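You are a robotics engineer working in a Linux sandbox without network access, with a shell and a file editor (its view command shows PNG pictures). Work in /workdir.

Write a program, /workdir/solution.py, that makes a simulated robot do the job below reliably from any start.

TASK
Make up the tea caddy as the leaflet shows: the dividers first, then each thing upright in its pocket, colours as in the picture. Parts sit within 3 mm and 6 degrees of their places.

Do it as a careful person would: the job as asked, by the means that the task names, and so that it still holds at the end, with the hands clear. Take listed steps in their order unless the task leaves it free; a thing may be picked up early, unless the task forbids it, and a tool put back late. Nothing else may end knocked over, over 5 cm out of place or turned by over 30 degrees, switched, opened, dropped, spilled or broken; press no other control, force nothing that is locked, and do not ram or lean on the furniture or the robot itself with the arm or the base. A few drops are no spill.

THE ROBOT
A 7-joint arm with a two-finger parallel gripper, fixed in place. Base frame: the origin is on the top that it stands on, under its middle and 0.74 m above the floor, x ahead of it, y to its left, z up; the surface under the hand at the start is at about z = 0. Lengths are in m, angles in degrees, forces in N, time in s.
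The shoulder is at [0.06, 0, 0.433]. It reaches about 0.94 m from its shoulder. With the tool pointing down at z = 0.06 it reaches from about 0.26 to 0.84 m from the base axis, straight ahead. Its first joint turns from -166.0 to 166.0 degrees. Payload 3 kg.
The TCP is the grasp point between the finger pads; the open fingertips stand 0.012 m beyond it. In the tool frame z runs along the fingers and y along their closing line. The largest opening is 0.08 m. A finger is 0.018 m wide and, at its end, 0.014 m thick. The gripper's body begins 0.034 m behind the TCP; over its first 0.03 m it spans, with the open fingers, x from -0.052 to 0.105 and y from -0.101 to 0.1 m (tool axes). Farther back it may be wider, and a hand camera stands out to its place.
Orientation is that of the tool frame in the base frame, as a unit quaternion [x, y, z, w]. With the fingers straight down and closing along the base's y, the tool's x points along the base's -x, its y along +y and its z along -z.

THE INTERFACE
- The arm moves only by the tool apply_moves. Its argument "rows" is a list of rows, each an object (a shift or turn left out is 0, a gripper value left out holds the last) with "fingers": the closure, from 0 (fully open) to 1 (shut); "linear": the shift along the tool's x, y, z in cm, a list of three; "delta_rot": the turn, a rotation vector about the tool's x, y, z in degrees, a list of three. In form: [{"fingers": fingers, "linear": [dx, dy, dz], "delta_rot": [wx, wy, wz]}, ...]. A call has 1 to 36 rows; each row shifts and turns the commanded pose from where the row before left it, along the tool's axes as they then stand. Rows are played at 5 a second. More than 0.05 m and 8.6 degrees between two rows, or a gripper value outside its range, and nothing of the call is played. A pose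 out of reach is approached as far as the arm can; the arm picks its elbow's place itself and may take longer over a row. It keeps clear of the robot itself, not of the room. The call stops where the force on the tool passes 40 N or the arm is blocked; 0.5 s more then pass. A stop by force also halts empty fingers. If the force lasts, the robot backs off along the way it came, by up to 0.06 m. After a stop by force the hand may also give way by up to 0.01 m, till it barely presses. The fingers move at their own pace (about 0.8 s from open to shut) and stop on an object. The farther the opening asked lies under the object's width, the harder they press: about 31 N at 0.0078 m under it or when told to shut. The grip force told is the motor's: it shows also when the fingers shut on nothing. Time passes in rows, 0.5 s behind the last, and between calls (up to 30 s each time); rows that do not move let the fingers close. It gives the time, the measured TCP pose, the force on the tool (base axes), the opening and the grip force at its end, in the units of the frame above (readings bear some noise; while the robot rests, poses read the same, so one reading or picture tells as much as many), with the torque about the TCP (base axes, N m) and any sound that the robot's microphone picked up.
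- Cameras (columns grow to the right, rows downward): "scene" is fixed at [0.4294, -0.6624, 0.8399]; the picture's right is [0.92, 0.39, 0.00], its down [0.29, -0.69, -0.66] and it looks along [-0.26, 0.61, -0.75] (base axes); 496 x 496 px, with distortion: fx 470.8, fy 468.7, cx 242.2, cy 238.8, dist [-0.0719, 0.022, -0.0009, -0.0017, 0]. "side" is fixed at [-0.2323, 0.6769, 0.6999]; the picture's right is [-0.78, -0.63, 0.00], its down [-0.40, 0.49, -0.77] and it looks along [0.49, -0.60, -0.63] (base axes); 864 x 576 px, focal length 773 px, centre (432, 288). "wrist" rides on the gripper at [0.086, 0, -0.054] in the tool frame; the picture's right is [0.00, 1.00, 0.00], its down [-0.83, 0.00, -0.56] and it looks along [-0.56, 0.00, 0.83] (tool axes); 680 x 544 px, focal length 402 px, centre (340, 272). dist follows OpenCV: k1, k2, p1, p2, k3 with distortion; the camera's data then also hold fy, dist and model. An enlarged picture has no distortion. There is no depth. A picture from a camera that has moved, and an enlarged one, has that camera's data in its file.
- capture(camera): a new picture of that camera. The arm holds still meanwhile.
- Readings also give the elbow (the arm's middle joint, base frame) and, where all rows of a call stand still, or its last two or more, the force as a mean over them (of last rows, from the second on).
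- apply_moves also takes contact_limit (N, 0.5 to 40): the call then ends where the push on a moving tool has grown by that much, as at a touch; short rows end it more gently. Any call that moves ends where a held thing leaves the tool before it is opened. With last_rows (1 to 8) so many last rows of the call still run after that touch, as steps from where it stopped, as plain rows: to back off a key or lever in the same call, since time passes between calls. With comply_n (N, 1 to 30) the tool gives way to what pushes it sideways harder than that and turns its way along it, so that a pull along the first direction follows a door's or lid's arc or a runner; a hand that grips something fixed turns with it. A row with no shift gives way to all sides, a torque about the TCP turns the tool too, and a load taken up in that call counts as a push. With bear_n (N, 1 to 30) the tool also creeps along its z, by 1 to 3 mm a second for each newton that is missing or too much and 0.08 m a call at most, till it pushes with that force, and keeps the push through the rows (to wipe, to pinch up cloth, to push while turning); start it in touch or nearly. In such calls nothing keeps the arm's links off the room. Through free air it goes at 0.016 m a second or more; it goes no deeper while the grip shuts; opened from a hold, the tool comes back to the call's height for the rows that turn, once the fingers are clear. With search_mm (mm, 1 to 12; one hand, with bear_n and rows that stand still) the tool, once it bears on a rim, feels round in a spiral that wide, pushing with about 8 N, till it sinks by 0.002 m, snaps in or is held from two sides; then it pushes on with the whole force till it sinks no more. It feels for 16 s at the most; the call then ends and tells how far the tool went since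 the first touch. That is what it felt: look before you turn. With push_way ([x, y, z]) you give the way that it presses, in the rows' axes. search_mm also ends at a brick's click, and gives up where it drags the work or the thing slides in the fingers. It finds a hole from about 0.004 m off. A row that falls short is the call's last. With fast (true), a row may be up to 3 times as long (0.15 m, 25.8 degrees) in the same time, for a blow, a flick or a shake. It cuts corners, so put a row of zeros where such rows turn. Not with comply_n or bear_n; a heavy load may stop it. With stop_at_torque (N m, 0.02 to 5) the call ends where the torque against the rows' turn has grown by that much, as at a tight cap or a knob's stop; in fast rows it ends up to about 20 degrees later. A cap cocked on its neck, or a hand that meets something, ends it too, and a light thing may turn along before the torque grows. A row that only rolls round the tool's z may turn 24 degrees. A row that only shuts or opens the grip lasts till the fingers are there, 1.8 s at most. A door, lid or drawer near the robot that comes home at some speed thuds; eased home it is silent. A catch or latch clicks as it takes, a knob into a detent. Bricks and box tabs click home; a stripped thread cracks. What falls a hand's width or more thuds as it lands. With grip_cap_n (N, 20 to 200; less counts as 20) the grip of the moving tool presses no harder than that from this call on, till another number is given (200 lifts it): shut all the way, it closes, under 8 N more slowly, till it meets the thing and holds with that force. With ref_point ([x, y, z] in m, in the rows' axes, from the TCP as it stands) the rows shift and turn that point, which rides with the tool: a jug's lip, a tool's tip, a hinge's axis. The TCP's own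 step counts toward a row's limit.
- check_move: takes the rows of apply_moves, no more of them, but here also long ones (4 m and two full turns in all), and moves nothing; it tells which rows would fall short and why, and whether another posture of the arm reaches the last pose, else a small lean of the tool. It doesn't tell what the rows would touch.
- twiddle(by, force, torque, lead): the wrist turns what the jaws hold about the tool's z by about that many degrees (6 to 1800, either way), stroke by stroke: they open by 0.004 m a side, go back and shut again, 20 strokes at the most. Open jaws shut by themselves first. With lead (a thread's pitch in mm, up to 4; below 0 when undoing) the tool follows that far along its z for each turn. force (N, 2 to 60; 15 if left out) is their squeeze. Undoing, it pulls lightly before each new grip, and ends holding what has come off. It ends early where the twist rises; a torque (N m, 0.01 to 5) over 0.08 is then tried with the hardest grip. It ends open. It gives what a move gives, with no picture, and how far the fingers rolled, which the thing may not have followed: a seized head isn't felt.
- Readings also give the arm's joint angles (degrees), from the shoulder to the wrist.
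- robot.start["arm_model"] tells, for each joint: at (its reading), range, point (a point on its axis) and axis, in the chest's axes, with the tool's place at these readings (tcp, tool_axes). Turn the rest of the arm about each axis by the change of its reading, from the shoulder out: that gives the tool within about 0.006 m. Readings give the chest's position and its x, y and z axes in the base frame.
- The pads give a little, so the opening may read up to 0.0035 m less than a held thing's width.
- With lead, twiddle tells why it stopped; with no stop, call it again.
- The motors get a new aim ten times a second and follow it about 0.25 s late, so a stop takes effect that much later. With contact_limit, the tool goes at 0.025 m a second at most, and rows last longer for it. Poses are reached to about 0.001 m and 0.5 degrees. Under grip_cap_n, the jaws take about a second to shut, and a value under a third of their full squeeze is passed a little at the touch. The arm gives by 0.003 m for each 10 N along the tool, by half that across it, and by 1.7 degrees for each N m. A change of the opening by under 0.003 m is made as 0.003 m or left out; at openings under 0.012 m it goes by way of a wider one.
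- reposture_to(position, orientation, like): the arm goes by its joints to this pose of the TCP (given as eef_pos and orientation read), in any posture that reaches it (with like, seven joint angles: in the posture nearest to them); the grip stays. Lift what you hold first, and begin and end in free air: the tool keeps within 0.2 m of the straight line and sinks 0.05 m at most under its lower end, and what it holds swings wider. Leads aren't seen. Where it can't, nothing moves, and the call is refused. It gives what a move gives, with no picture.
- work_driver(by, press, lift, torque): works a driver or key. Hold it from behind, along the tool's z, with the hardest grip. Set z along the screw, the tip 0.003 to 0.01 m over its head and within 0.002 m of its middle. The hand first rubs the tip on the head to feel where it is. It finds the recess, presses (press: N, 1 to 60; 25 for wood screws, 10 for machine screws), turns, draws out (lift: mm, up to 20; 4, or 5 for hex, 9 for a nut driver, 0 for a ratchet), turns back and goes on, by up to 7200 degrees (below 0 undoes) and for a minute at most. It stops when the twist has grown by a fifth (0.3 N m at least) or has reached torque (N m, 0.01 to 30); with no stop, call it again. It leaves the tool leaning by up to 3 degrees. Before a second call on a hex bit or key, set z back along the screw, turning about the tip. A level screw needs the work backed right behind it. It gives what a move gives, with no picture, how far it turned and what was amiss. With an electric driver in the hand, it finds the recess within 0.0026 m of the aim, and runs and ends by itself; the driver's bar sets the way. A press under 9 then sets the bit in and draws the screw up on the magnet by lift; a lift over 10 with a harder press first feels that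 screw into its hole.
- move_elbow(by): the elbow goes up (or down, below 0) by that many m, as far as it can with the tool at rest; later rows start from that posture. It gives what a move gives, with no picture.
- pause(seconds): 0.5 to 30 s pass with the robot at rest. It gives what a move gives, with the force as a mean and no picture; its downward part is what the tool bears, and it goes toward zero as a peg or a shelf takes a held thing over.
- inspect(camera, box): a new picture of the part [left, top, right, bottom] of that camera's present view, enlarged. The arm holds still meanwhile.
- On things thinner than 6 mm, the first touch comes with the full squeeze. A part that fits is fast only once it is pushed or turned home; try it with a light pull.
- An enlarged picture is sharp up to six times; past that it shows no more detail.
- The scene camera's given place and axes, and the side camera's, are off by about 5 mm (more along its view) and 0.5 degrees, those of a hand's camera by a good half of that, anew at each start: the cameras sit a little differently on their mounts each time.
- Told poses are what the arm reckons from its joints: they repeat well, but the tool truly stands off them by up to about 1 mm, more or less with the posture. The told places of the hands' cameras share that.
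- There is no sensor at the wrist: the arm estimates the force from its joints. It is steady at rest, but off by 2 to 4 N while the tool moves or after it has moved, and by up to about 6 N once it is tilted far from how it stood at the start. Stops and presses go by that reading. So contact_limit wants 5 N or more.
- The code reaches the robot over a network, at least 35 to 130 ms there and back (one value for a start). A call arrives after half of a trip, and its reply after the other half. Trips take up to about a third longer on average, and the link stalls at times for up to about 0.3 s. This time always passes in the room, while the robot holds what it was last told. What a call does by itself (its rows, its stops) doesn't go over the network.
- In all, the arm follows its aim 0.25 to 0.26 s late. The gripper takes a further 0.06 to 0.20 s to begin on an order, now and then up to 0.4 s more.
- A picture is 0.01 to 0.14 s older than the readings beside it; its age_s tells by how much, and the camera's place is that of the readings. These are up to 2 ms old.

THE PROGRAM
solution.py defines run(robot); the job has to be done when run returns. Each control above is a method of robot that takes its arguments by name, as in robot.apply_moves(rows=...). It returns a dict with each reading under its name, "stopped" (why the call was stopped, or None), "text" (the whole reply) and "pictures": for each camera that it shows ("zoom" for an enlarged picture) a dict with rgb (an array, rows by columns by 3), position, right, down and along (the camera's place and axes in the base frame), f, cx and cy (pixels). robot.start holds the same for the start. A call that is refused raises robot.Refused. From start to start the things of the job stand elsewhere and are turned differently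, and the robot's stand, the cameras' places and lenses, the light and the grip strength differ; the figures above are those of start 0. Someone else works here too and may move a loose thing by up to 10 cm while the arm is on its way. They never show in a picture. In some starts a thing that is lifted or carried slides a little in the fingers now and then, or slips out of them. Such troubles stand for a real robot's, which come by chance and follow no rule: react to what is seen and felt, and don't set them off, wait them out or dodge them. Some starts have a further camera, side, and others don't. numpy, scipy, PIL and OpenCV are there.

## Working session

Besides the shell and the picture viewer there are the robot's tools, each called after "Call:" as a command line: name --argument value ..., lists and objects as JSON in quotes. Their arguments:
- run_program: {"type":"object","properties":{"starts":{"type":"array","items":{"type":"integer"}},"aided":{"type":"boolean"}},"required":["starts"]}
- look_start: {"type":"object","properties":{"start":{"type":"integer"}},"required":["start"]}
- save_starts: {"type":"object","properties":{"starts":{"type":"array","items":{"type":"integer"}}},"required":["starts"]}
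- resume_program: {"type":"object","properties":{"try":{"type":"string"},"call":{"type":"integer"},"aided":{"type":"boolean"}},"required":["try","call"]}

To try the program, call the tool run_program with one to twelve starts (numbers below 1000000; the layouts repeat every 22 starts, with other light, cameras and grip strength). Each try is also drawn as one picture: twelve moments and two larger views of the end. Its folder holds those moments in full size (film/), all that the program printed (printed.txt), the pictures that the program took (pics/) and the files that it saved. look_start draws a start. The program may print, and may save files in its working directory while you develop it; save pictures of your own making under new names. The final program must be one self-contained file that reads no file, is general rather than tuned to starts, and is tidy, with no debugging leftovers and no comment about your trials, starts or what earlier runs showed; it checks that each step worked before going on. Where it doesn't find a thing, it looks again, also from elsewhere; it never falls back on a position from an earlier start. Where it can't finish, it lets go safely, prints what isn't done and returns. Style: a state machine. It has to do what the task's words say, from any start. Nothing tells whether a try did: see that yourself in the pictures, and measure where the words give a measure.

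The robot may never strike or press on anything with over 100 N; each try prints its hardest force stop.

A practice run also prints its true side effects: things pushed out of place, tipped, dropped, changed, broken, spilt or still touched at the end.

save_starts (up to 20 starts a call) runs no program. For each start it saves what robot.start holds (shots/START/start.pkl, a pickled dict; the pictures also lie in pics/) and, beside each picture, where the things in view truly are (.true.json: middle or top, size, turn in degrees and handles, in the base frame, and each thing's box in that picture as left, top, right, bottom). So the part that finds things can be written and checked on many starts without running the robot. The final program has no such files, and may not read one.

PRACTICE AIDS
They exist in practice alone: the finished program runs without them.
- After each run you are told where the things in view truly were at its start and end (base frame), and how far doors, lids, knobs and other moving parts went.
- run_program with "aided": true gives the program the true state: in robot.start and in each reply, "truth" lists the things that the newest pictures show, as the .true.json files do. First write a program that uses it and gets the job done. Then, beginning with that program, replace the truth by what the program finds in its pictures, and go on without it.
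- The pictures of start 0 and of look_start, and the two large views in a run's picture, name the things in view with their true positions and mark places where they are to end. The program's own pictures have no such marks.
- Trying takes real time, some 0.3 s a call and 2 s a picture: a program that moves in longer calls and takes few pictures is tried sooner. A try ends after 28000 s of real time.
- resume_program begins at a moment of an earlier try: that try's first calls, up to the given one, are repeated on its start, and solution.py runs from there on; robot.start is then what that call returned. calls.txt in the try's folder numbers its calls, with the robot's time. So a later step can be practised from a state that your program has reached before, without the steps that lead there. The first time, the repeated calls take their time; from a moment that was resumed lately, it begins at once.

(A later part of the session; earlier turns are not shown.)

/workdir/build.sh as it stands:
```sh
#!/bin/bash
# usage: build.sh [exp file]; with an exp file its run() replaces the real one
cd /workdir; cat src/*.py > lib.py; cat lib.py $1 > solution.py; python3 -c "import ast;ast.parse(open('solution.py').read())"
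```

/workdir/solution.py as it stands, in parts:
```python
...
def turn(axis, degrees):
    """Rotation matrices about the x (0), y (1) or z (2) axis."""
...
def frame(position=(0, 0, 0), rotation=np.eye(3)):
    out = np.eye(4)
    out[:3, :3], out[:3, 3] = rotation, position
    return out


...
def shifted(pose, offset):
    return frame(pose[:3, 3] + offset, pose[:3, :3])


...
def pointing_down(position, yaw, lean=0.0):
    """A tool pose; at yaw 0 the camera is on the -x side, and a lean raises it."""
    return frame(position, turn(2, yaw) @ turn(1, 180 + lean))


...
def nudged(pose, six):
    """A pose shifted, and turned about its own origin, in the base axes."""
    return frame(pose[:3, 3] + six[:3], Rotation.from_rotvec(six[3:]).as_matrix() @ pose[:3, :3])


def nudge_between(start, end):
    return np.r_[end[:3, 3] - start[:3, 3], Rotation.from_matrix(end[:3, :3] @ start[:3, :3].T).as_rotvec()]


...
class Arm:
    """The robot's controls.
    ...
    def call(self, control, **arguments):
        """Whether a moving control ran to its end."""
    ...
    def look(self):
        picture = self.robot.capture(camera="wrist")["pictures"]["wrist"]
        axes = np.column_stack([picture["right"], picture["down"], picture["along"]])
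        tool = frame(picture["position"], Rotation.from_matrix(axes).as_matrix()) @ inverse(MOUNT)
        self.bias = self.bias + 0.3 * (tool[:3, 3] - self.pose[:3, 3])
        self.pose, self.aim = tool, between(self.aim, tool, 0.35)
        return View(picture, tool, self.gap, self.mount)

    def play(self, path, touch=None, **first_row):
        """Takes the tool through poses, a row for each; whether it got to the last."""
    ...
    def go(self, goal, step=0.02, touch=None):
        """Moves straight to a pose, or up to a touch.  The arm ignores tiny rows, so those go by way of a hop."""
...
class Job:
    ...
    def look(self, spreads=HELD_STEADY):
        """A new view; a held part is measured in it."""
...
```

```bash
cd /workdir; cat exp/trace.py; cat exp/e7.py; cat devr.py; cat sub.py
```

```text
# ---- development wrapper
import pickle, time, traceback
np.set_printoptions(precision=2, suppress=True, linewidth=200)
LOG = []
TRUE_NAME = {'red': 'breakfast tea carton', 'yellow': 'camomile tea carton', 'green': 'mint tea carton', 'blue': 'jasmine tea carton', 'gold': 'gold coffee pod', 'purple': 'purple coffee pod', 'teal': 'teal coffee pod', 'long': 'long divider', 'pod': 'pod block', 'sugar': 'sugar pot', 'lid': 'sugar pot lid', 'caddy': 'tea caddy'}
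def true_name(n):
    w = n.split(); return TRUE_NAME.get(w[0]) or ('tea cup' if w[-1] == 'cup' else 'short divider')
class Spy:
    def __init__(s, robot): s.robot, s.start, s.Refused, s.n, s.pics, s.truth, s.t = robot, robot.start, robot.Refused, 0, 0, None, 0
    def __getattr__(s, name):
        def f(**k):
            s.n += 1
            try: r = getattr(s.robot, name)(**k)
            except s.robot.Refused as e:
                print('   #%d %s REFUSED %s' % (s.n, name, str(e)[:200]), np.array(s.last['joint angles']), '->', np.array(k.get('like', []))); raise
            if name in ('capture', 'inspect'): s.pics += 1; s.truth = r.get('truth')
            else:
                s.t = r.get('t', s.t); s.last = r
                if r.get('stopped'): print('   #%d %s stopped: %s z=%.4f F=%s gap=%.4f' % (s.n, name, r['stopped'], r['eef_pos'][2], r['wrist_force'], r['finger_gap']))
            return r
        return f
def true_pose(spy, thing, near):
    c = [t for t in spy.truth or [] if t['name'] == true_name(thing.name)]
    if not c: return None
    t = min(c, key=lambda t: np.linalg.norm(np.array(t['centre'][:2]) - near[:2, 3]))
    return t
def cmp_truth(spy, thing):
    if thing.pose is None: return ''
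    t = true_pose(spy, thing, thing.pose)
    if t is None: return ''
    mid = moved(thing.pose, thing.shape.size * Z / 2)
    d = (mid - t['centre']) * 1000
    return ' err %s yaw %.2f tilt %.2f/%s' % (d, wrapped(yaw_of(thing.pose) - t['yaw'], thing.shape.period) if thing.shape.period else 0, tilt_of(thing.pose), t['tilt'])
def run(robot):
    spy = Spy(robot); job = Job(spy); t0 = time.process_time()
    g = globals(); real_fit = g['fit']; fits = []
    def logged_fit(*a, **k):
        r = real_fit(*a, **k); fits.append(r); return r
    g['fit'] = logged_fit
    for st in State:
        if st is State.DONE: continue
        def wrap(f, st=st):
            def w():
                tr = job.transfer
                print('%s %s #%d t=%.0f cpu=%.0f' % (st.name, tr.part.name if tr else '', spy.n, spy.t, time.process_time() - t0), ('miss %d' % tr.misses) if tr and tr.misses else '')
                out = f()
                if st is State.CHOOSE and job.transfer:
                    tr = job.transfer; T = tr.grip.tool
                    print('   plan', tr.part.name, 'grip', T[:3, 3] * 1000, 'yaw %.0f lean %.0f' % (yaw_of(T) + 180, np.degrees(np.arcsin(T[2, 0]))), 'cost %.0f' % tr.station.costs.min(), 'spot' if tr.spot is not None else '')
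                if st is State.SURVEY:
                    print('   mount', nudge_between(MOUNT, job.arm.mount) * np.array([1000] * 3 + [57.3] * 3))
                    for th in job.table.things: print('  ', th.name, None if th.pose is None else th.pose[:3, 3] * 1000, '' if th.pose is None else '%.1f' % yaw_of(th.pose), 'facing %.1f' % th.facing if th.shape.gaps else '')
                if st is State.INSERT and tr.in_hand is not None:
                    print('   inserted', nudge_between(tr.target @ tr.spin, tr.part.pose) * np.array([1000] * 3 + [57.3] * 3), 'F', spy.last['wrist_force'])
                if st is State.RELEASE and tr.part.seated:
                    print('   seat', nudge_between(tr.part.place, tr.part.seat) * np.array([1000] * 3 + [57.3] * 3))
                return out
            return w
        setattr(job, st.name.lower(), wrap(getattr(job, st.name.lower())))
    look, track = job.look, job.track
    def logged_look():
        del fits[:]
        before = {t.name: t.pose for t in job.table.things}
        tr = job.transfer; grasped = tr.grasped if job.holding else None
        v = look()
        LOG.append(dict(pic=spy.pics, call=spy.n, tool=v.tool, gap=v.gap, mount=v.mount, truth=spy.truth, poses=before, joints=job.arm.joints, part=tr.part.name if tr else None, grasped=grasped, in_hand=tr.in_hand if tr else None, force=getattr(spy, 'last', {}).get('wrist_force')))
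        if job.holding:
            print('   p%d held sup %s gap %.1f d %s%s' % (spy.pics, np.array([f.support for f in fits]), v.gap * 1000, nudge_between(inverse(tr.grip.tool), tr.in_hand) * np.array([1000] * 3 + [57.3] * 3), cmp_truth(spy, tr.part)))
        return v
    def logged_track(thing, view, *a, **k):
        del fits[:]; old = thing.pose
        ok = track(thing, view, *a, **k)
        print('   p%d %s sup %s len %.0f moved %s%s' % (spy.pics, thing.name, np.array([f.support for f in fits]), fits[-1].length * 1000, (nudge_between(old, thing.pose) * np.array([1000] * 3 + [57.3] * 3))[[0, 1, 2, 5]], cmp_truth(spy, thing)))
        return ok
    job.look, job.track = logged_look, logged_track
    try: job.run()
    except Exception: print(traceback.format_exc())
    pickle.dump(LOG, open('log.pkl', 'wb'))
    print('END calls %d pics %d t=%.0f cpu=%.0f' % (spy.n, spy.pics, spy.t, time.process_time() - t0))

import pickle
np.set_printoptions(precision=2, suppress=True, linewidth=200)
U = np.array([1000] * 3 + [57.3] * 3)
def run(robot):
    job = Job(robot); job.survey(); arm, T = job.arm, job.table
    def report(tag):
        tr = job.transfer; before = T.caddy.pose; job.measure(); L = flat(0, 0, 0, yaw_of(tr.target))
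        off = inverse(tr.target @ tr.spin) @ tr.part.pose
        tru = [t for t in robot.capture(camera='wrist')['truth'] if t['name'].endswith('divider') and np.linalg.norm(np.array(t['centre'][:2]) - tr.target[:2, 3]) < 0.02]
        print('  ', tag, 'off', nudge_between(np.eye(4), off) * U, 'hand', (nudge_between(inverse(tr.grip.tool), tr.in_hand) * U)[[0, 2, 4]], 'caddy', (nudge_between(before, T.caddy.pose) * U)[[0, 1, 5]], [(t['foot_top_z'], t['tilt']) for t in tru])
    for n in range(2):
        st = State.CHOOSE
        while st not in (State.INSERT, State.RETIRE):
            st = getattr(job, st.name.lower())()
            if st is State.CARRY: tr = job.transfer; print('in hand', nudge_between(inverse(tr.grip.tool), tr.in_hand) * U, tr.part.pose[:3, 3])
        tr = job.transfer; print(tr.part.name); report('hover'); half = tr.part.shape.size[0] / 2
        def at(h, u=0, v=0, w=0): return tr.target @ tr.spin @ flat(u * MM, v * MM, h * MM, w) @ inverse(tr.in_hand)
        def ends(): return moved(inverse(tr.target @ tr.spin) @ arm.pose @ tr.in_hand, [[-half, 0, 0], [half, 0, 0]]) * 1000
        def state():
            r = robot.apply_moves(rows=[{}]); e0 = ends(); keep = arm.aim; arm.look(); arm.aim = keep; e = ends()
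            return e[:, 2], 'ends z %s (read %s) y %s x %.1f F %s M %s' % (e[:, 2], e0[:, 2], e[:, 1], e[0, 0] + half * 1000, r['wrist_force'], r['moment'])
        for u, v, w in ((0, 0, 0), (0, 1.2, 0), (1.2, 0, 0), (0, 0, 0.5 if n == 0 else 1), (-1, -1, 0.3), (1.5, -1.5, 0)):
            arm.go(at(27, u, v, w)); job.measure(); arm.go(at(26, u, v, w)); z0, txt = state()
            print(u, v, w, txt)
            arm.go(at(19.8, u, v, w), 2 * MM)
            for rad in (1.2, 1.8, 2.4, 3.0, 0):
                z, txt = state(); held = z - z0 + 6.2; print('     held', held, txt)
                if held.max() < 0.9 or not rad: break
                k = np.arange(1, 14); r = rad * np.minimum(1, np.minimum(k, 13 - k) / 1.5)
                arm.play([at(19.8, u + a * np.cos(i * np.pi / 5), v + a * np.sin(i * np.pi / 5), w) for i, a in zip(k, r)])
            if held.max() < 0.9: arm.go(at(16, u, v, w), 2 * MM, 8)
            report('after')
            arm.go(shifted(arm.aim, (at(32)[2, 3] - arm.aim[2, 3]) * Z), 5 * MM); job.measure()
        st = State.ALIGN
        while st is not State.CHOOSE:
            print(st); st = getattr(job, st.name.lower())()
from devv import *
import lib
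def run_log(p):
    L=pickle.load(open(p+'/log.pkl','rb')); files=sorted(f for f in glob.glob(p+'/pics/*.png') if not os.path.basename(f).startswith('000'))
    files.sort(key=lambda f:int(os.path.basename(f).split('_')[0]))
    for l in L: l['file']=files[l['pic']-1]
    return {l['pic']:l for l in L}
def view_of(l,mount=None): return View(loadpic(l['file']),l['tool'],l['gap'],l['mount'] if mount is None else mount)
SHAPES={t.name:t.shape for t in Table().things}
def things_of(l,held=True):
    T=[[n,SHAPES[n],P] for n,P in l['poses'].items() if P is not None]
    if l['in_hand'] is not None:
        for t in T:
            if t[0]==l['part']: t[2]=l['tool']@l['in_hand']
    return T
def show(p,pics,name='v/s.png',cols=2,draw=True,gain=0.6,crop=None,up=1):
    L=run_log(p); ims=[]
    for k in pics:
        v=view_of(L[k]); im=overlay(v,things_of(L[k]) if draw else [],gain,up)
        if crop: im=im[crop[1]*up:crop[3]*up,crop[0]*up:crop[2]*up]
        ims.append(im)
    grid(ims,cols,name,pics)
def sub(path,a,b):
    s=open(path).read(); assert a in s,(path,a); assert s.count(a)==1,('many',path,a); open(path,'w').write(s.replace(a,b,1))
def between(path,a,b,new):
    s=open(path).read(); i=s.index(a); j=s.index(b,i); open(path,'w').write(s[:i]+new+s[j:])
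```

```bash
cd /workdir; ls runs; ls runs/015* | head -30; grep -n -i "search" runs/015*/calls.txt | head; cut -c1-220 runs/015_start8/printed.txt | head -70
```

```text
003_start0
004_start0
005_start0
006_start0
006_start3
007_start3
008_start0
009_start0
010_start22
010_start28
011_start24
011_start25
011_start28
011_start29
011_start31
011_start36
011_start39
011_start43
012_start3
013_start3
013_start8
014_start3
015_start3
016_start8
calls.txt
film
film.png
pics
printed.txt
solution.pycut: runs/015_start8/printed.txt: No such file or directory
```

```bash
cd /workdir; cut -c1-170 runs/016*/printed.txt | head -80; cut -c1-200 runs/014*/printed.txt | head -60
```

```text
in hand [ 0.32  0.06 -0.11 -0.43  0.03 -0.04] [0.39 0.45 0.1 ]
long divider
   hover off [-0.01 -0.32 25.8  -0.09  0.06  0.3 ] hand [ 0.32 -0.13  0.03] caddy [0.02 0.02 0.  ] [([0.036, 0.058], 0)]
0 0 0 ends z [26.34 25.97] (read [26.19 25.58]) y [ 0.49 -0.43] x 0.1 F [1.0, -1.1, -0.6] M [0.02, 0.11, -0.07]
     held [0.18 0.89] ends z [20.32 20.67] (read [20.55 21.39]) y [-0.04 -0.84] x 0.3 F [1.0, -3.3, 1.2] M [0.36, 0.25, 0.11]
   after off [ 0.36 -0.61 17.82 -0.05 -0.63 -0.13] hand [ 0.35 -0.09 -0.  ] caddy [-0.12 -0.5   0.  ] [([0.025, 0.054], 2)]
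0 1.2 0 ends z [25.98 25.89] (read [26.36 25.98]) y [0.75 2.21] x -0.0 F [0.7, -0.3, -0.6] M [-0.07, 0.04, 0.02]
     held [0.21 0.16] ends z [19.99 19.85] (read [20.09 19.71]) y [0.23 1.64] x -0.1 F [0.9, -1.0, 0.2] M [0.07, 0.27, -0.09]
   after off [ 0.24  0.51 17.48 -0.15 -0.64  0.14] hand [ 0.36 -0.09 -0.  ] caddy [-0.03  0.09  0.01] [([0.024, 0.053], 2)]
1.2 0 0 ends z [26.19 25.97] (read [26.19 26.08]) y [-0.24  0.49] x 1.0 F [1.4, -1.1, -0.2] M [0.24, 0.13, -0.02]
     held [0.29 0.34] ends z [20.28 20.11] (read [20.27 20.16]) y [-0.29  0.26] x 1.2 F [0.5, -0.8, 0.5] M [-0.01, 0.17, 0.13]
   after off [ 2.38 -0.19 18.44  0.05 -2.31  0.13] hand [-0.34 -0.87 -1.75] caddy [ 0.04  0.37 -0.03] [([0.024, 0.054], 2)]
0 0 0.5 ends z [26.11 25.61] (read [26.29 26.13]) y [-0.7   0.12] x -0.3 F [1.4, 0.4, -0.2] M [-0.1, 0.12, -0.11]
     held [0.04 0.38] ends z [19.95 19.79] (read [19.81 19.6 ]) y [-0.49  1.24] x -0.3 F [2.2, 0.4, -0.3] M [-0.38, 0.22, -0.1]
   after off [-0.58  0.1  15.85  0.21  0.05  0.24] hand [-0.35 -0.88 -1.76] caddy [-0.34  0.41 -0.03] [([0.024, 0.049], 1)]
-1 -1 0.3 ends z [26.39 25.9 ] (read [26.52 26.37]) y [-0.78 -0.08] x -1.0 F [1.1, -0.8, 1.3] M [0.09, 0.04, 0.03]
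     held [0.72 0.02] ends z [20.91 19.71] (read [21.06 19.46]) y [-1.4  -0.69] x -1.6 F [0.5, 1.1, 0.5] M [-0.15, 0.12, -0.06]
   after off [-2.25 -0.68 15.19  0.16  3.31  0.41] hand [0.42 0.59 0.82] caddy [-0.03 -0.07 -0.01] [([0.02, 0.054], 3)]
1.5 -1.5 0 ends z [26.07 25.49] (read [25.81 25.19]) y [-1.63 -1.97] x 1.3 F [1.6, -0.1, -1.3] M [-0.23, 0.19, 0.04]
     held [-0.24  1.21] ends z [19.63 20.5 ] (read [19.66 20.5 ]) y [-0.82 -2.29] x 2.3 F [1.3, 0.2, -1.4] M [0.06, 0.31, -0.14]
     held [-0.02  1.35] ends z [19.84 20.64] (read [19.87 21.09]) y [-0.81 -1.55] x 1.9 F [1.6, 0.5, -2.3] M [-0.13, 0.28, -0.01]
     held [-0.02  1.3 ] ends z [19.85 20.59] (read [19.69 20.92]) y [-0.84 -1.87] x 1.9 F [-1.1, -1.3, -0.2] M [0.02, 0.06, -0.13]
     held [-0.43  0.95] ends z [19.44 20.24] (read [19.36 20.2 ]) y [-1.   -1.74] x 2.1 F [1.1, -0.6, -0.3] M [0.15, 0.15, -0.12]
     held [-0.73  0.68] ends z [19.14 19.97] (read [18.89 20.11]) y [-1.16 -1.9 ] x 1.4 F [1.9, 0.2, -0.5] M [-0.07, 0.45, -0.08]
   after off [ 4.63 -1.8  17.48  0.09 -0.75 -0.2 ] hand [0.47 0.62 0.8 ] caddy [ 0.18 -2.18  0.12] [([0.025, 0.054], 2)]
State.ALIGN
State.INSERT
State.ALIGN
State.INSERT
State.RELEASE
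in hand [-0.3  -0.04 -0.02 -0.19  0.31 -0.08] [0.29 0.52 0.09]
left divider
   hover off [ 0.09  0.04 26.49 -0.06  0.05  0.07] hand [-0.53  1.18 -0.9 ] caddy [ 0.03 -0.05 -0.01] [([0.036, 0.058], 0)]
0 0 0 ends z [26.16 26.03] (read [26.02 25.74]) y [0.   0.11] x 0.2 F [2.2, 1.1, -0.3] M [-0.11, 0.21, 0.04]
     held [-0.05 -0.01] ends z [19.92 19.83] (read [20.08 19.8 ]) y [-0.24 -0.09] x 0.0 F [1.6, 0.9, 0.0] M [-0.08, 0.19, 0.02]
   after off [-0.51 -0.   16.6  -0.05  0.73  0.1 ] hand [-0.89  0.46 -1.59] caddy [-0.09 -0.23 -0.01] [([0.025, 0.047], 0)]
0 1.2 0 ends z [26.16 26.41] (read [26.46 26.7 ]) y [0.83 0.88] x -0.3 F [0.9, 1.0, -1.0] M [-0.12, 0.2, -0.02]
     held [0.25 0.2 ] ends z [20.22 20.41] (read [20.07 20.32]) y [0.15 0.28] x -0.4 F [0.1, -1.9, 1.2] M [-0.13, 0.07, -0.11]
   after off [ 0.03  0.32 16.7  -0.04 -0.08  0.08] hand [-0.95  0.45 -1.59] caddy [-0.62  0.19 -0.01] [([0.024, 0.048], 1)]
1.2 0 0 ends z [25.88 26.13] (read [25.68 25.86]) y [ 0.1  -0.66] x 1.4 F [-0.2, 0.4, 0.4] M [-0.04, -0.06, 0.01]
     held [1.4  2.04] ends z [21.08 21.96] (read [21.12 22.06]) y [ 0.   -0.69] x 1.6 F [-1.0, 0.8, 3.7] M [-0.09, -0.14, 0.17]
     held [1.14 1.46] ends z [20.82 21.39] (read [20.9 21.6]) y [ 0.12 -0.48] x 0.8 F [-3.8, -1.3, 4.0] M [-0.1, -0.22, 0.1]
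     held [ 0.02 -0.27] ends z [19.69 19.65] (read [19.89 19.83]) y [0.31 0.23] x 0.8 F [-3.6, 1.4, 0.2] M [-0.12, 0.04, 0.04]
   after off [-0.28  0.1  17.05  0.13  0.37 -0.05] hand [-1.25 -0.08 -2.03] caddy [ 0.74 -0.   -0.09] [([0.024, 0.049], 1)]
0 0 1 ends z [26.21 26.3 ] (read [26.19 26.22]) y [-1.26  1.48] x 0.4 F [0.4, -0.3, 0.1] M [0.16, -0.04, -0.04]
     held [1.35 2.39] ends z [21.36 22.49] (read [21.37 22.65]) y [-0.76  1.93] x 0.2 F [0.0, 0.3, 5.3] M [-0.11, -0.04, 0.04]
     held [1.56 2.41] ends z [21.57 22.51] (read [21.35 22.39]) y [-0.9   1.87] x 0.9 F [1.0, 2.1, 3.1] M [-0.22, -0.1, 0.21]
     held [-0.01 -0.  ] ends z [20.   20.09] (read [19.93 19.97]) y [-1.16  0.9 ] x 0.4 F [-0.3, -0.1, -0.3] M [-0.29, 0.14, -0.24]
   after off [-0.19 -0.3  17.92 -0.51  0.67  0.48] hand [-1.09 -0.29 -1.72] caddy [0.25 0.2  0.01] [([0.025, 0.049], 1)]
-1 -1 0.3 ends z [26.45 25.91] (read [26.5  25.99]) y [-1.09 -0.36] x -0.7 F [1.0, 1.4, 0.7] M [-0.2, 0.28, -0.16]
     held [-0.33  0.6 ] ends z [19.92 20.31] (read [19.95 20.2 ]) y [-0.87 -0.25] x -0.7 F [1.1, 0.0, 1.3] M [-0.13, 0.37, -0.13]
   after off [-0.5  -0.46 16.23  0.13 -0.2   0.36] hand [-0.43  0.63 -0.73] caddy [-0.05 -0.11  0.02] [([0.024, 0.048], 1)]
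1.5 -1.5 0 ends z [26.44 26.54] (read [26.53 26.57]) y [-1.56 -1.47] x 1.4 F [0.1, 0.4, 1.2] M [-0.21, -0.11, -0.13]
     held [1.18 1.74] ends z [21.42 22.08] (read [21.39 22.18]) y [-0.77 -0.79] x 1.1 F [-2.2, -0.5, 5.4] M [-0.05, -0.02, -0.05]
     held [0.81 1.25] ends z [21.05 21.59] (read [21.08 21.63]) y [-0.72 -0.6 ] x 0.7 F [-2.1, -0.9, 4.1] M [-0.01, 0.08, 0.05]
     held [0.67 0.07] ends z [20.91 20.41] (read [20.82 20.33]) y [-0.95 -0.63] x 0.7 F [-1.3, -1.3, 0.7] M [0.06, 0.09, 0.04]
   after off [-0.43 -0.73 17.01  0.14  0.71  0.17] hand [-1.35  0.53 -1.31] caddy [ 0.01 -0.03 -0.04] [([0.025, 0.049], 1)]
State.ALIGN
State.INSERT
State.RELEASE
red carton State.GRASP
red carton 47.2 0.0479 2.8 t: 49.3
eef_pos: [0.3702, -0.3378, 0.0599]
orientation: [0.708, 0.706, -0.003, -0.003]
wrist_force: [0.6, 0.1, 1.2]
mean force: [0.78, 0.31, 1.33]
moment: [-0.01, -0.06, 0.1]
finger_gap: 0.0479
grasp_force: 2.8
joint angles: [78.6, -51.2, -137.5, 130.9, -79.5, 32.8, 96.2]
elbow: [0.0582, -0.2901, 0.
  up 0.0479 3.0 [1.0, 0.6, 1.0] [[0.37, -0.401, 0.036], [0.37, -0.337, 0.106], [0.37, -0.209, 0.036], [0.37, -0.273, 0.036]]
yellow carton State.GRASP
yellow carton 46.3 0.0475 5.2 
  up 0.0475 5.6 [0.9, -0.2, 1.5] [[0.37, -0.401, 0.036], [0.37, -0.337, 0.036], [0.37, -0.209, 0.105], [0.37, -0.273, 0.036]]
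blue carton State.GRASP
blue carton 45 0.0472 12.0 
  up 0.0472 11.8 [2.2, -0.5, 1.0] [[0.37, -0.401, 0.036], [0.37, -0.337, 0.036], [0.371, -0.209, 0.036], [0.37, -0.273, 0.105]]
green carton State.GRASP
green carton 43 0.0469 23.1 
  up 0.0469 22.6 [1.8, -0.2, 0.5] [[0.369, -0.401, 0.105], [0.37, -0.337, 0.036], [0.371, -0.209, 0.036], [0.371, -0.273, 0.036]]
lid State.GRASP
joints [  -6.9   27.2   -5.7  150.4 -136.    -3.8   34.6]
yaw cmd [0. 0. 0.] err [ 0.31 -0.25 -0.38 -0.01  0.01 -0.03] [  -6.7   27.1   -6.   150.3 -135.8   -4.    34.4]
yaw cmd [0.  0.  0.2] err [-0.29 -0.03 -0.48 -0.01  0.01 -0.23] [  -6.7   27.    -6.   150.5 -135.7   -4.    34.3]
yaw cmd [0.  0.  0.4] err [ 0.33 -0.23  0.03  0.02  0.02  0.07] [  -7.1   27.1   -5.7  150.5 -135.4   -3.8   34.4]
yaw cmd [0.  0.  0.6] err [ 0.72 -0.62 -0.17  0.02  0.02 -0.14] [  -7.1   27.1   -5.8  150.5 -135.3   -3.8   34.1]
yaw cmd [0.  0.  0.8] err [ 0.23 -0.32 -0.27  0.01  0.02 -0.33] [  -7.1   27.    -5.8  150.6 -135.1   -3.8   34. ]
yaw cmd [0. 0. 1.] err [ 0.22 -0.38 -0.1   0.02 -0.   -0.03] [  -7.3   27.1   -5.7  150.6 -134.8   -3.7   34.1]
yaw cmd [0.  0.  0.8] err [ 0.51 -0.68 -0.51  0.02 -0.01  0.17] [  -7.2   27.    -5.9  150.6 -134.6   -3.8   33.8]
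yaw cmd [0.  0.  0.6] err [ 0.11 -0.31 -0.1   0.02 -0.   -0.14] [  -7.3   27.    -5.7  150.6 -134.7   -3.7   33.5]
yaw cmd [0.  0.  0.4] err [ 0.21 -0.52  0.01  0.02  0.01  0.07] [  -7.3   27.    -5.8  150.6 -134.6   -3.7   33.3]
yaw cmd [0.  0.  0.2] err [ 0.66 -0.67 -0.25  0.01 -0.03 -0.23] [  -7.3   27.    -5.8  150.6 -134.7   -3.8   32.9]
yaw cmd [0. 0. 0.] err [-0.01 -0.25 -0.11  0.02 -0.01 -0.04] [  -7.3   27.    -5.7  150.7 -134.5   -3.7   32.8]
yaw cmd [ 0.   0.  -0.2] err [ 0.4   0.23 -0.2   0.02 -0.    0.16] [  -7.7   27.    -5.6  150.8 -134.6   -3.6   32.6]
yaw cmd [0. 0. 0.] err [ 0.29  0.01 -0.21  0.03 -0.01 -0.02] [  -7.7   27.    -5.5  150.8 -134.4   -3.6   32.5]
yaw cmd [0.  0.  0.2] err [ 0.1  -0.08 -0.1   0.01 -0.   -0.22] [  -7.6   27.    -5.6  150.8 -134.2   -3.6   32.3]
dith+ cmd [0.  0.  0.4] err [ 0.2  -0.27  0.08  0.03 -0.01 -0.04] [  -7.8   27.    -5.5  150.8 -133.9   -3.5   32.3]
dith+ cmd [0.  0.  0.6] err [ 0.55  0.23 -0.16  0.1   0.02  0.18] [  -8.3   26.8   -5.2  151.  -133.8   -3.3   32.3]
dith+ cmd [0.  0.  0.8] err [ 0.31  0.01  0.08  0.11 -0.02 -0.15] [  -7.    27.2   -5.3  149.9 -138.9   -4.    38.7]
dith+ cmd [0.  0.  0.6] err [ 0.41 -0.22 -0.19  0.12  0.01 -0.26] [  -6.4   27.2   -5.8  149.9 -138.7   -4.1   38.2]
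dith+ cmd [0.  0.  0.4] err [ 0.62 -0.1   0.02  0.11  0.02 -0.21] [  -6.5   27.2   -5.8  149.9 -138.6   -4.1   37.9]
dith+ cmd [0.  0.  0.2] err [ 0.53 -0.11 -0.26  0.12  0.03 -0.  ] [  -6.4   27.1   -5.8  150.1 -138.3   -4.    37.7]
dith- cmd [0.  0.  0.4] err [ 0.36 -0.    0.19  0.13  0.06 -0.28] [  -6.6   27.2   -5.7  150.  -138.2   -3.9   37.4]
dith- cmd [0.  0.  0.6] err [0.79 0.22 0.11 0.18 0.07 0.  ] [  -6.8   27.1   -5.6  150.1 -137.8   -3.8   37.4]
dith- cmd [0.  0.  0.4] err [ 0.62 -0.29  0.24 -0.09  0.23 -0.22] [  -5.6   27.3   -6.6  150.  -137.4   -4.2   36.9]
dith- cmd [0.  0.  0.2] err [ 0.51 -0.19  0.14 -0.12  0.23 -0.14] [  -5.5   27.3   -6.7  150.  -137.3   -4.2   36.6]
x cmd [0.3 0.  0.2] err [ 0.21 -0.38  0.13 -0.11  0.22 -0.14] [  -5.6   27.3   -6.7  150.  -137.2   -4.2   36.5]
x cmd [0.6 0.  0.2] err [ 0.21 -0.49  0.04 -0.12  0.23 -0.14] [  -5.5   27.3   -6.8  150.  -137.    -4.3   36.2]
x cmd [0.9 0.  0.2] err [ 0.01 -0.27 -0.66 -0.12  0.23 -0.15] [  -5.4   27.1   -6.9  150.1 -136.9   -4.3   36.1]
x cmd [0.6 0.  0.2] err [ 0.31 -0.39 -0.36 -0.12  0.23 -0.14] [  -5.6   27.2   -6.8  150.1 -136.7   -4.3   35.9]
x cmd [0.3 0.  0.2] err [ 0.32 -0.38 -0.35 -0.12  0.24 -0.14] [  -5.6   27.2   -6.8  150.1 -136.6   -4.3   35.8]
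x cmd [-0.   0.   0.2] err [ 0.42 -0.28 -0.25 -0.12  0.24 -0.14] [  -5.5   27.2   -6.8  150.1 -136.4   -4.2   35.6]
y cmd [-0.   0.3  0.2] err [ 0.41 -0.87 -0.36 -0.12  0.23 -0.15] [  -5.5   27.2   -6.8  150.1 -136.3   -4.2   35.5]
y cmd [-0.   0.6  0.2] err [ 0.93 -0.19 -0.54 -0.11  0.24 -0.14] [  -5.9   27.1   -6.6  150.3 -136.4   -4.1   35.3]
y cmd [-0.   0.9  0.2] err [ 0.23 -0.   -0.25 -0.11  0.23 -0.13] [  -5.9   27.    -6.6  150.4 -136.1   -4.    35.2]
y cmd [-0.   0.6  0.2] err [ 0.62 -0.1   0.05 -0.12  0.23 -0.13] [  -6.    27.1   -6.6  150.4 -136.    -4.    35. ]
y cmd [-0.   0.3  0.2] err [ 0.32  0.18  0.34 -0.1   0.22 -0.13] [  -6.    27.1   -6.5  150.4 -135.9   -4.    34.9]
y cmd [-0.  -0.   0.2] err [ 0.11  0.18  0.22 -0.1   0.22 -0.12] [  -5.9   27.1   -6.6  150.4 -135.7   -4.1   34.7]
Traceback (most recent call last):
```

```bash
cd /workdir; grep -n -i "search\|bear" runs/015_start3/solution.py | tail -5; sed -n 1,200p runs/014_start3/solution.py >/dev/null; grep -n "dith" -B12 -A8 runs/014_start3/solution.py | tail -50
cat > exp/e8.py <<'EOF'

np.set_printoptions(precision=2, suppress=True, linewidth=200)
U = np.array([1000] * 3 + [57.3] * 3)
def run(robot):
    arm = Arm(robot)
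    for _ in range(5): arm.look()
    base = pointing_down((0.45, 0.05, 0.22), 25, 0)
    arm.go(base)
    def show(tag, goal):
        keep = arm.aim, arm.bias; v = arm.look(); arm.aim, arm.bias = keep
        print(tag, 'err', nudge_between(goal, v.tool) * U)
    show('base', base)
    for w in (0.15, 0.3, 0.6, 0.1, -0.2):
        goal = nudged(base, np.array([w / 1000, -w / 1000, 0, 0, 0, np.radians(w)]))
        ok = arm.call(robot.reposture_to, position=(goal[:3, 3] - arm.bias).tolist(), orientation=Rotation.from_matrix(goal[:3, :3]).as_quat().tolist(), like=arm.joints.tolist())
        show('repost %s %.2f' % (ok, w), goal)
        arm.aim = goal; g2 = shifted(goal, -0.01 * Z); arm.go(g2); show('    down', g2)
    for axis, a in ((0, 2), (1, 2), (0, 4)):
        for w in (0.15, 0.3, 0.6, 0.1, -0.2):
            goal = nudged(base, np.array([w / 1000, -w / 1000, 0, 0, 0, np.radians(w)]))
            off = goal @ frame((0, 0, -0.004), turn(axis, a))
            arm.play([off, goal]); show('dither %d %.0f %.2f' % (axis, a, w), goal)
EOF
./build.sh exp/e8.py
```

```text
639:    """Searches the three most doubtful ways that a shape may have moved for the best matches."""
750:    """What a search needs of a view: colours, straight lines and the directions of edges."""
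1812:        for method in ('wiggle', 'search'):
1816:                if method == 'search':
1818:                    r = robot.apply_moves(rows=[{}] * 3, bear_n=6, search_mm=3); arm.read(r); print('    ', r['stopped'], r['t'], [l for l in r['text'].split('\n') if ':' not in l[:16]][:3])
1729-        job.transfer = job.plan(p, p.pose); print(p.name, job.approach()); g = job.transfer.grip
1730-        arm.go(p.pose @ g.tool, 4 * MM, TOUCH); return g
1731-    for name, ask in (('red carton', 47.2), ('yellow carton', 46.3), ('blue carton', 45), ('green carton', 43)):
1732-        g = take(P[name]); down = arm.pose
1733-        r = rows([{'fingers': 1 - ask / 80}, {}]); print(name, ask, r['finger_gap'], r['grasp_force'], r['text'][:300] if ask > 47 else '')
1734-        arm.rise_to(0.13); r = rows([{}]); print('  up', r['finger_gap'], r['grasp_force'], r['wrist_force'], [t['centre'] for t in robot.capture(camera='wrist')['truth'] if 'carton' in t['name']])
1735-        arm.go(down, 0.01, TOUCH); arm.set_gap(0.064); arm.rise_to(0.16); arm.look()
1736-    # hysteresis
1737-    lid = P['lid']; g = take(lid); arm.set_gap(0); arm.rise_to(0.13)
1738-    st = T.site(lid, T.caddy.pose @ flat(0, 0, 0.04)).station(T.caddy.pose @ flat(0, 0, 0.04) @ GRIPS[LONG_DIVIDER][0].tool, 0.02)
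1739-    arm.swing(st, T.tall()); arm.go(shifted(arm.pose, -0.03 * Z)); print('joints', arm.joints)
1740-    base = arm.look().tool; cmd = np.zeros(6)
1741:    def step(label, d, hop=0.4, dither=0):
1742-        nonlocal cmd
1743-        d = np.array(d, float); cmd += d
1744:        r = [{'linear': [d[0] / 10, d[1] / 10, -hop], 'delta_rot': [d[3], d[4], d[5] + dither]}, {'linear': [0, 0, hop], 'delta_rot': [0, 0, -dither]}]
1745-        rep = rows(r); j = arm.joints.copy(); now = arm.look().tool; e = inverse(base) @ now
1746-        print(label, 'cmd', cmd[[0, 1, 5]], 'err', np.r_[e[:3, 3], Rotation.from_matrix(e[:3, :3]).as_rotvec()] * U - cmd, j)
1747-    for d in [0, .2, .2, .2, .2, .2, -.2, -.2, -.2, -.2, -.2, -.2, .2, .2]: step('yaw', [0, 0, 0, 0, 0, d])
1748:    for d in [.2, .2, .2, -.2, -.2, -.2]: step('dith+', [0, 0, 0, 0, 0, d], dither=2)
1749:    for d in [.2, .2, -.2, -.2]: step('dith-', [0, 0, 0, 0, 0, d], dither=-2)
1750-    for d in [.3, .3, .3, -.3, -.3, -.3]: step('x', [d, 0, 0, 0, 0, 0])
1751-    for d in [.3, .3, .3, -.3, -.3, -.3]: step('y', [0, d, 0, 0, 0, 0])
1752-    # the lid's underside
1753-    arm.rise_to(0.15); out = []
1754-    sc = robot.start['pictures']['scene']; cam = np.array(sc['position'])
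1755-    for k, (tip, spin) in enumerate(((0, 0), (90, 0))):
1756-        at = np.array([0.40, -0.33, 0.47]); z = unit(cam - at); z = unit(np.cross(z, X)) * np.sign(np.cross(z, X)[2] * -1) if tip else unit(z * (1, 1, 0.0))
1757-        for roll in (0, 90, 180, 270):
```

Call:
run_program --starts '[3]'

```text
start 3: the program ran to its end; ended at 36 s after 57 calls; force stops 0; side effects: none; picture: runs/017_start3/film.png
truly, at the start (base frame, m): tea caddy middle [0.319, 0.0, 0.016], turned 89.0 degrees; long divider middle [0.39, 0.305, 0.015], turned -90.0 degrees; sugar pot lid middle [0.31, 0.235, 0.018], turned -90.0 degrees; short divider middle [0.34, 0.37, 0.015], turned -90.0 degrees; short divider middle [0.29, 0.37, 0.015], turned -90.0 degrees; purple coffee pod middle [0.202, -0.383, 0.02], turned -84.0 degrees; gold coffee pod middle [0.113, -0.329, 0.016], turned 32.0 degrees; teal coffee pod middle [0.262, -0.403, 0.02], turned -166.0 degrees; sugar pot middle [0.21, 0.235, 0.024], turned -90.0 degrees; pod block middle [0.21, 0.367, 0.021], turned -90.0 degrees; tea cup middle [0.284, -0.197, 0.035], turned -169.0 degrees; tea cup middle [0.273, -0.31, 0.035], turned -90.0 degrees; mint tea carton middle [0.37, -0.401, 0.036], turned -90.0 degrees; breakfast tea carton middle [0.37, -0.337, 0.036], turned -90.0 degrees; camomile tea carton middle [0.37, -0.209, 0.036], turned -90.0 degrees; jasmine tea carton middle [0.37, -0.273, 0.036], turned -90.0 degrees
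truly, at the end (base frame, m): tea caddy middle [0.319, 0.0, 0.016], turned 89.0 degrees; long divider middle [0.39, 0.305, 0.015], turned -90.0 degrees; sugar pot lid middle [0.31, 0.235, 0.018], turned -90.0 degrees; short divider middle [0.34, 0.37, 0.015], turned -90.0 degrees; short divider middle [0.29, 0.37, 0.015], turned -90.0 degrees; purple coffee pod middle [0.202, -0.383, 0.02], turned -84.0 degrees; gold coffee pod middle [0.113, -0.329, 0.016], turned 32.0 degrees; teal coffee pod middle [0.262, -0.403, 0.02], turned -166.0 degrees; sugar pot middle [0.21, 0.235, 0.024], turned -90.0 degrees; pod block middle [0.21, 0.367, 0.021], turned -90.0 degrees; tea cup middle [0.284, -0.197, 0.035], turned -169.0 degrees; tea cup middle [0.273, -0.31, 0.035], turned -90.0 degrees; mint tea carton middle [0.37, -0.401, 0.036], turned -90.0 degrees; breakfast tea carton middle [0.37, -0.337, 0.036], turned -90.0 degrees; camomile tea carton middle [0.37, -0.209, 0.036], turned -90.0 degrees; jasmine tea carton middle [0.37, -0.273, 0.036], turned -90.0 degrees
base err [ 0.24 -0.11  0.63 -0.05  0.03 -0.52]
repost True 0.15 err [ 1.24 -0.44  0.64 -0.1   0.07 -0.18]
    down err [ 1.15 -0.66  0.63 -0.12  0.07 -0.19]
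repost True 0.30 err [ 1.19 -0.16  0.05 -0.1   0.07 -0.31]
    down err [ 0.59  0.71  0.63 -0.09  0.08 -0.33]
repost True 0.60 err [ 0.87 -0.29  0.24 -0.1   0.07 -0.11]
    down err [ 0.56  0.3   0.43 -0.11  0.07 -0.11]
repost True 0.10 err [ 1.01 -0.45  0.29 -0.07  0.05 -0.13]
    down err [ 0.51  0.31  0.26 -0.08  0.06 -0.14]
repost True -0.20 err [ 0.74 -0.06  0.43 -0.06  0.03  0.16]
    down err [ 0.82  0.21  0.37 -0.08  0.05  0.16]
dither 0 2 0.15 err [ 0.69 -0.32 -0.    0.09  0.05 -0.22]
dither 0 2 0.30 err [ 0.53 -0.25 -0.06  0.23 -0.07 -0.02]
dither 0 2 0.60 err [ 1.02 -0.84 -0.33 -0.02  0.24  0.01]
dither 0 2 0.10 err [ 0.97 -0.38  0.25  0.06  0.29 -0.09]
dither 0 2 -0.20 err [ 1.29 -0.79  0.62 -0.1   0.16 -0.12]
dither 1 2 0.15 err [ 0.96 -0.91  0.63  0.26  0.18 -0.04]
dither 1 2 0.30 err [ 0.89 -0.71  0.61  0.22  0.09 -0.2 ]
dither 1 2 0.60 err [ 0.64 -0.57  0.48  0.14  0.16 -0.04]
dither 1 2 0.10 err [ 0.45 -0.91  0.59  0.12  0.13 -0.  ]
dither 1 2 -0.20 err [ 0.62 -0.47  0.18  0.13  0.07 -0.19]
dither 0 4 0.15 err [ 0.8  -0.76 -0.13  0.17 -0.04 -0.09]
dither 0 4 0.30 err [ 0.58 -0.33  0.07 -0.08  0.28 -0.3 ]
dither 0 4 0.60 err [ 0.69 -0.25 -0.15 -0.06  0.3  -0.19]
dither 0 4 0.10 err [ 0.96 -0.55 -0.24  0.09  0.07 -0.23]
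dither 0 4 -0.20 err [ 0.8  -0.79 -0.03  0.23  0.28  0.01]
```

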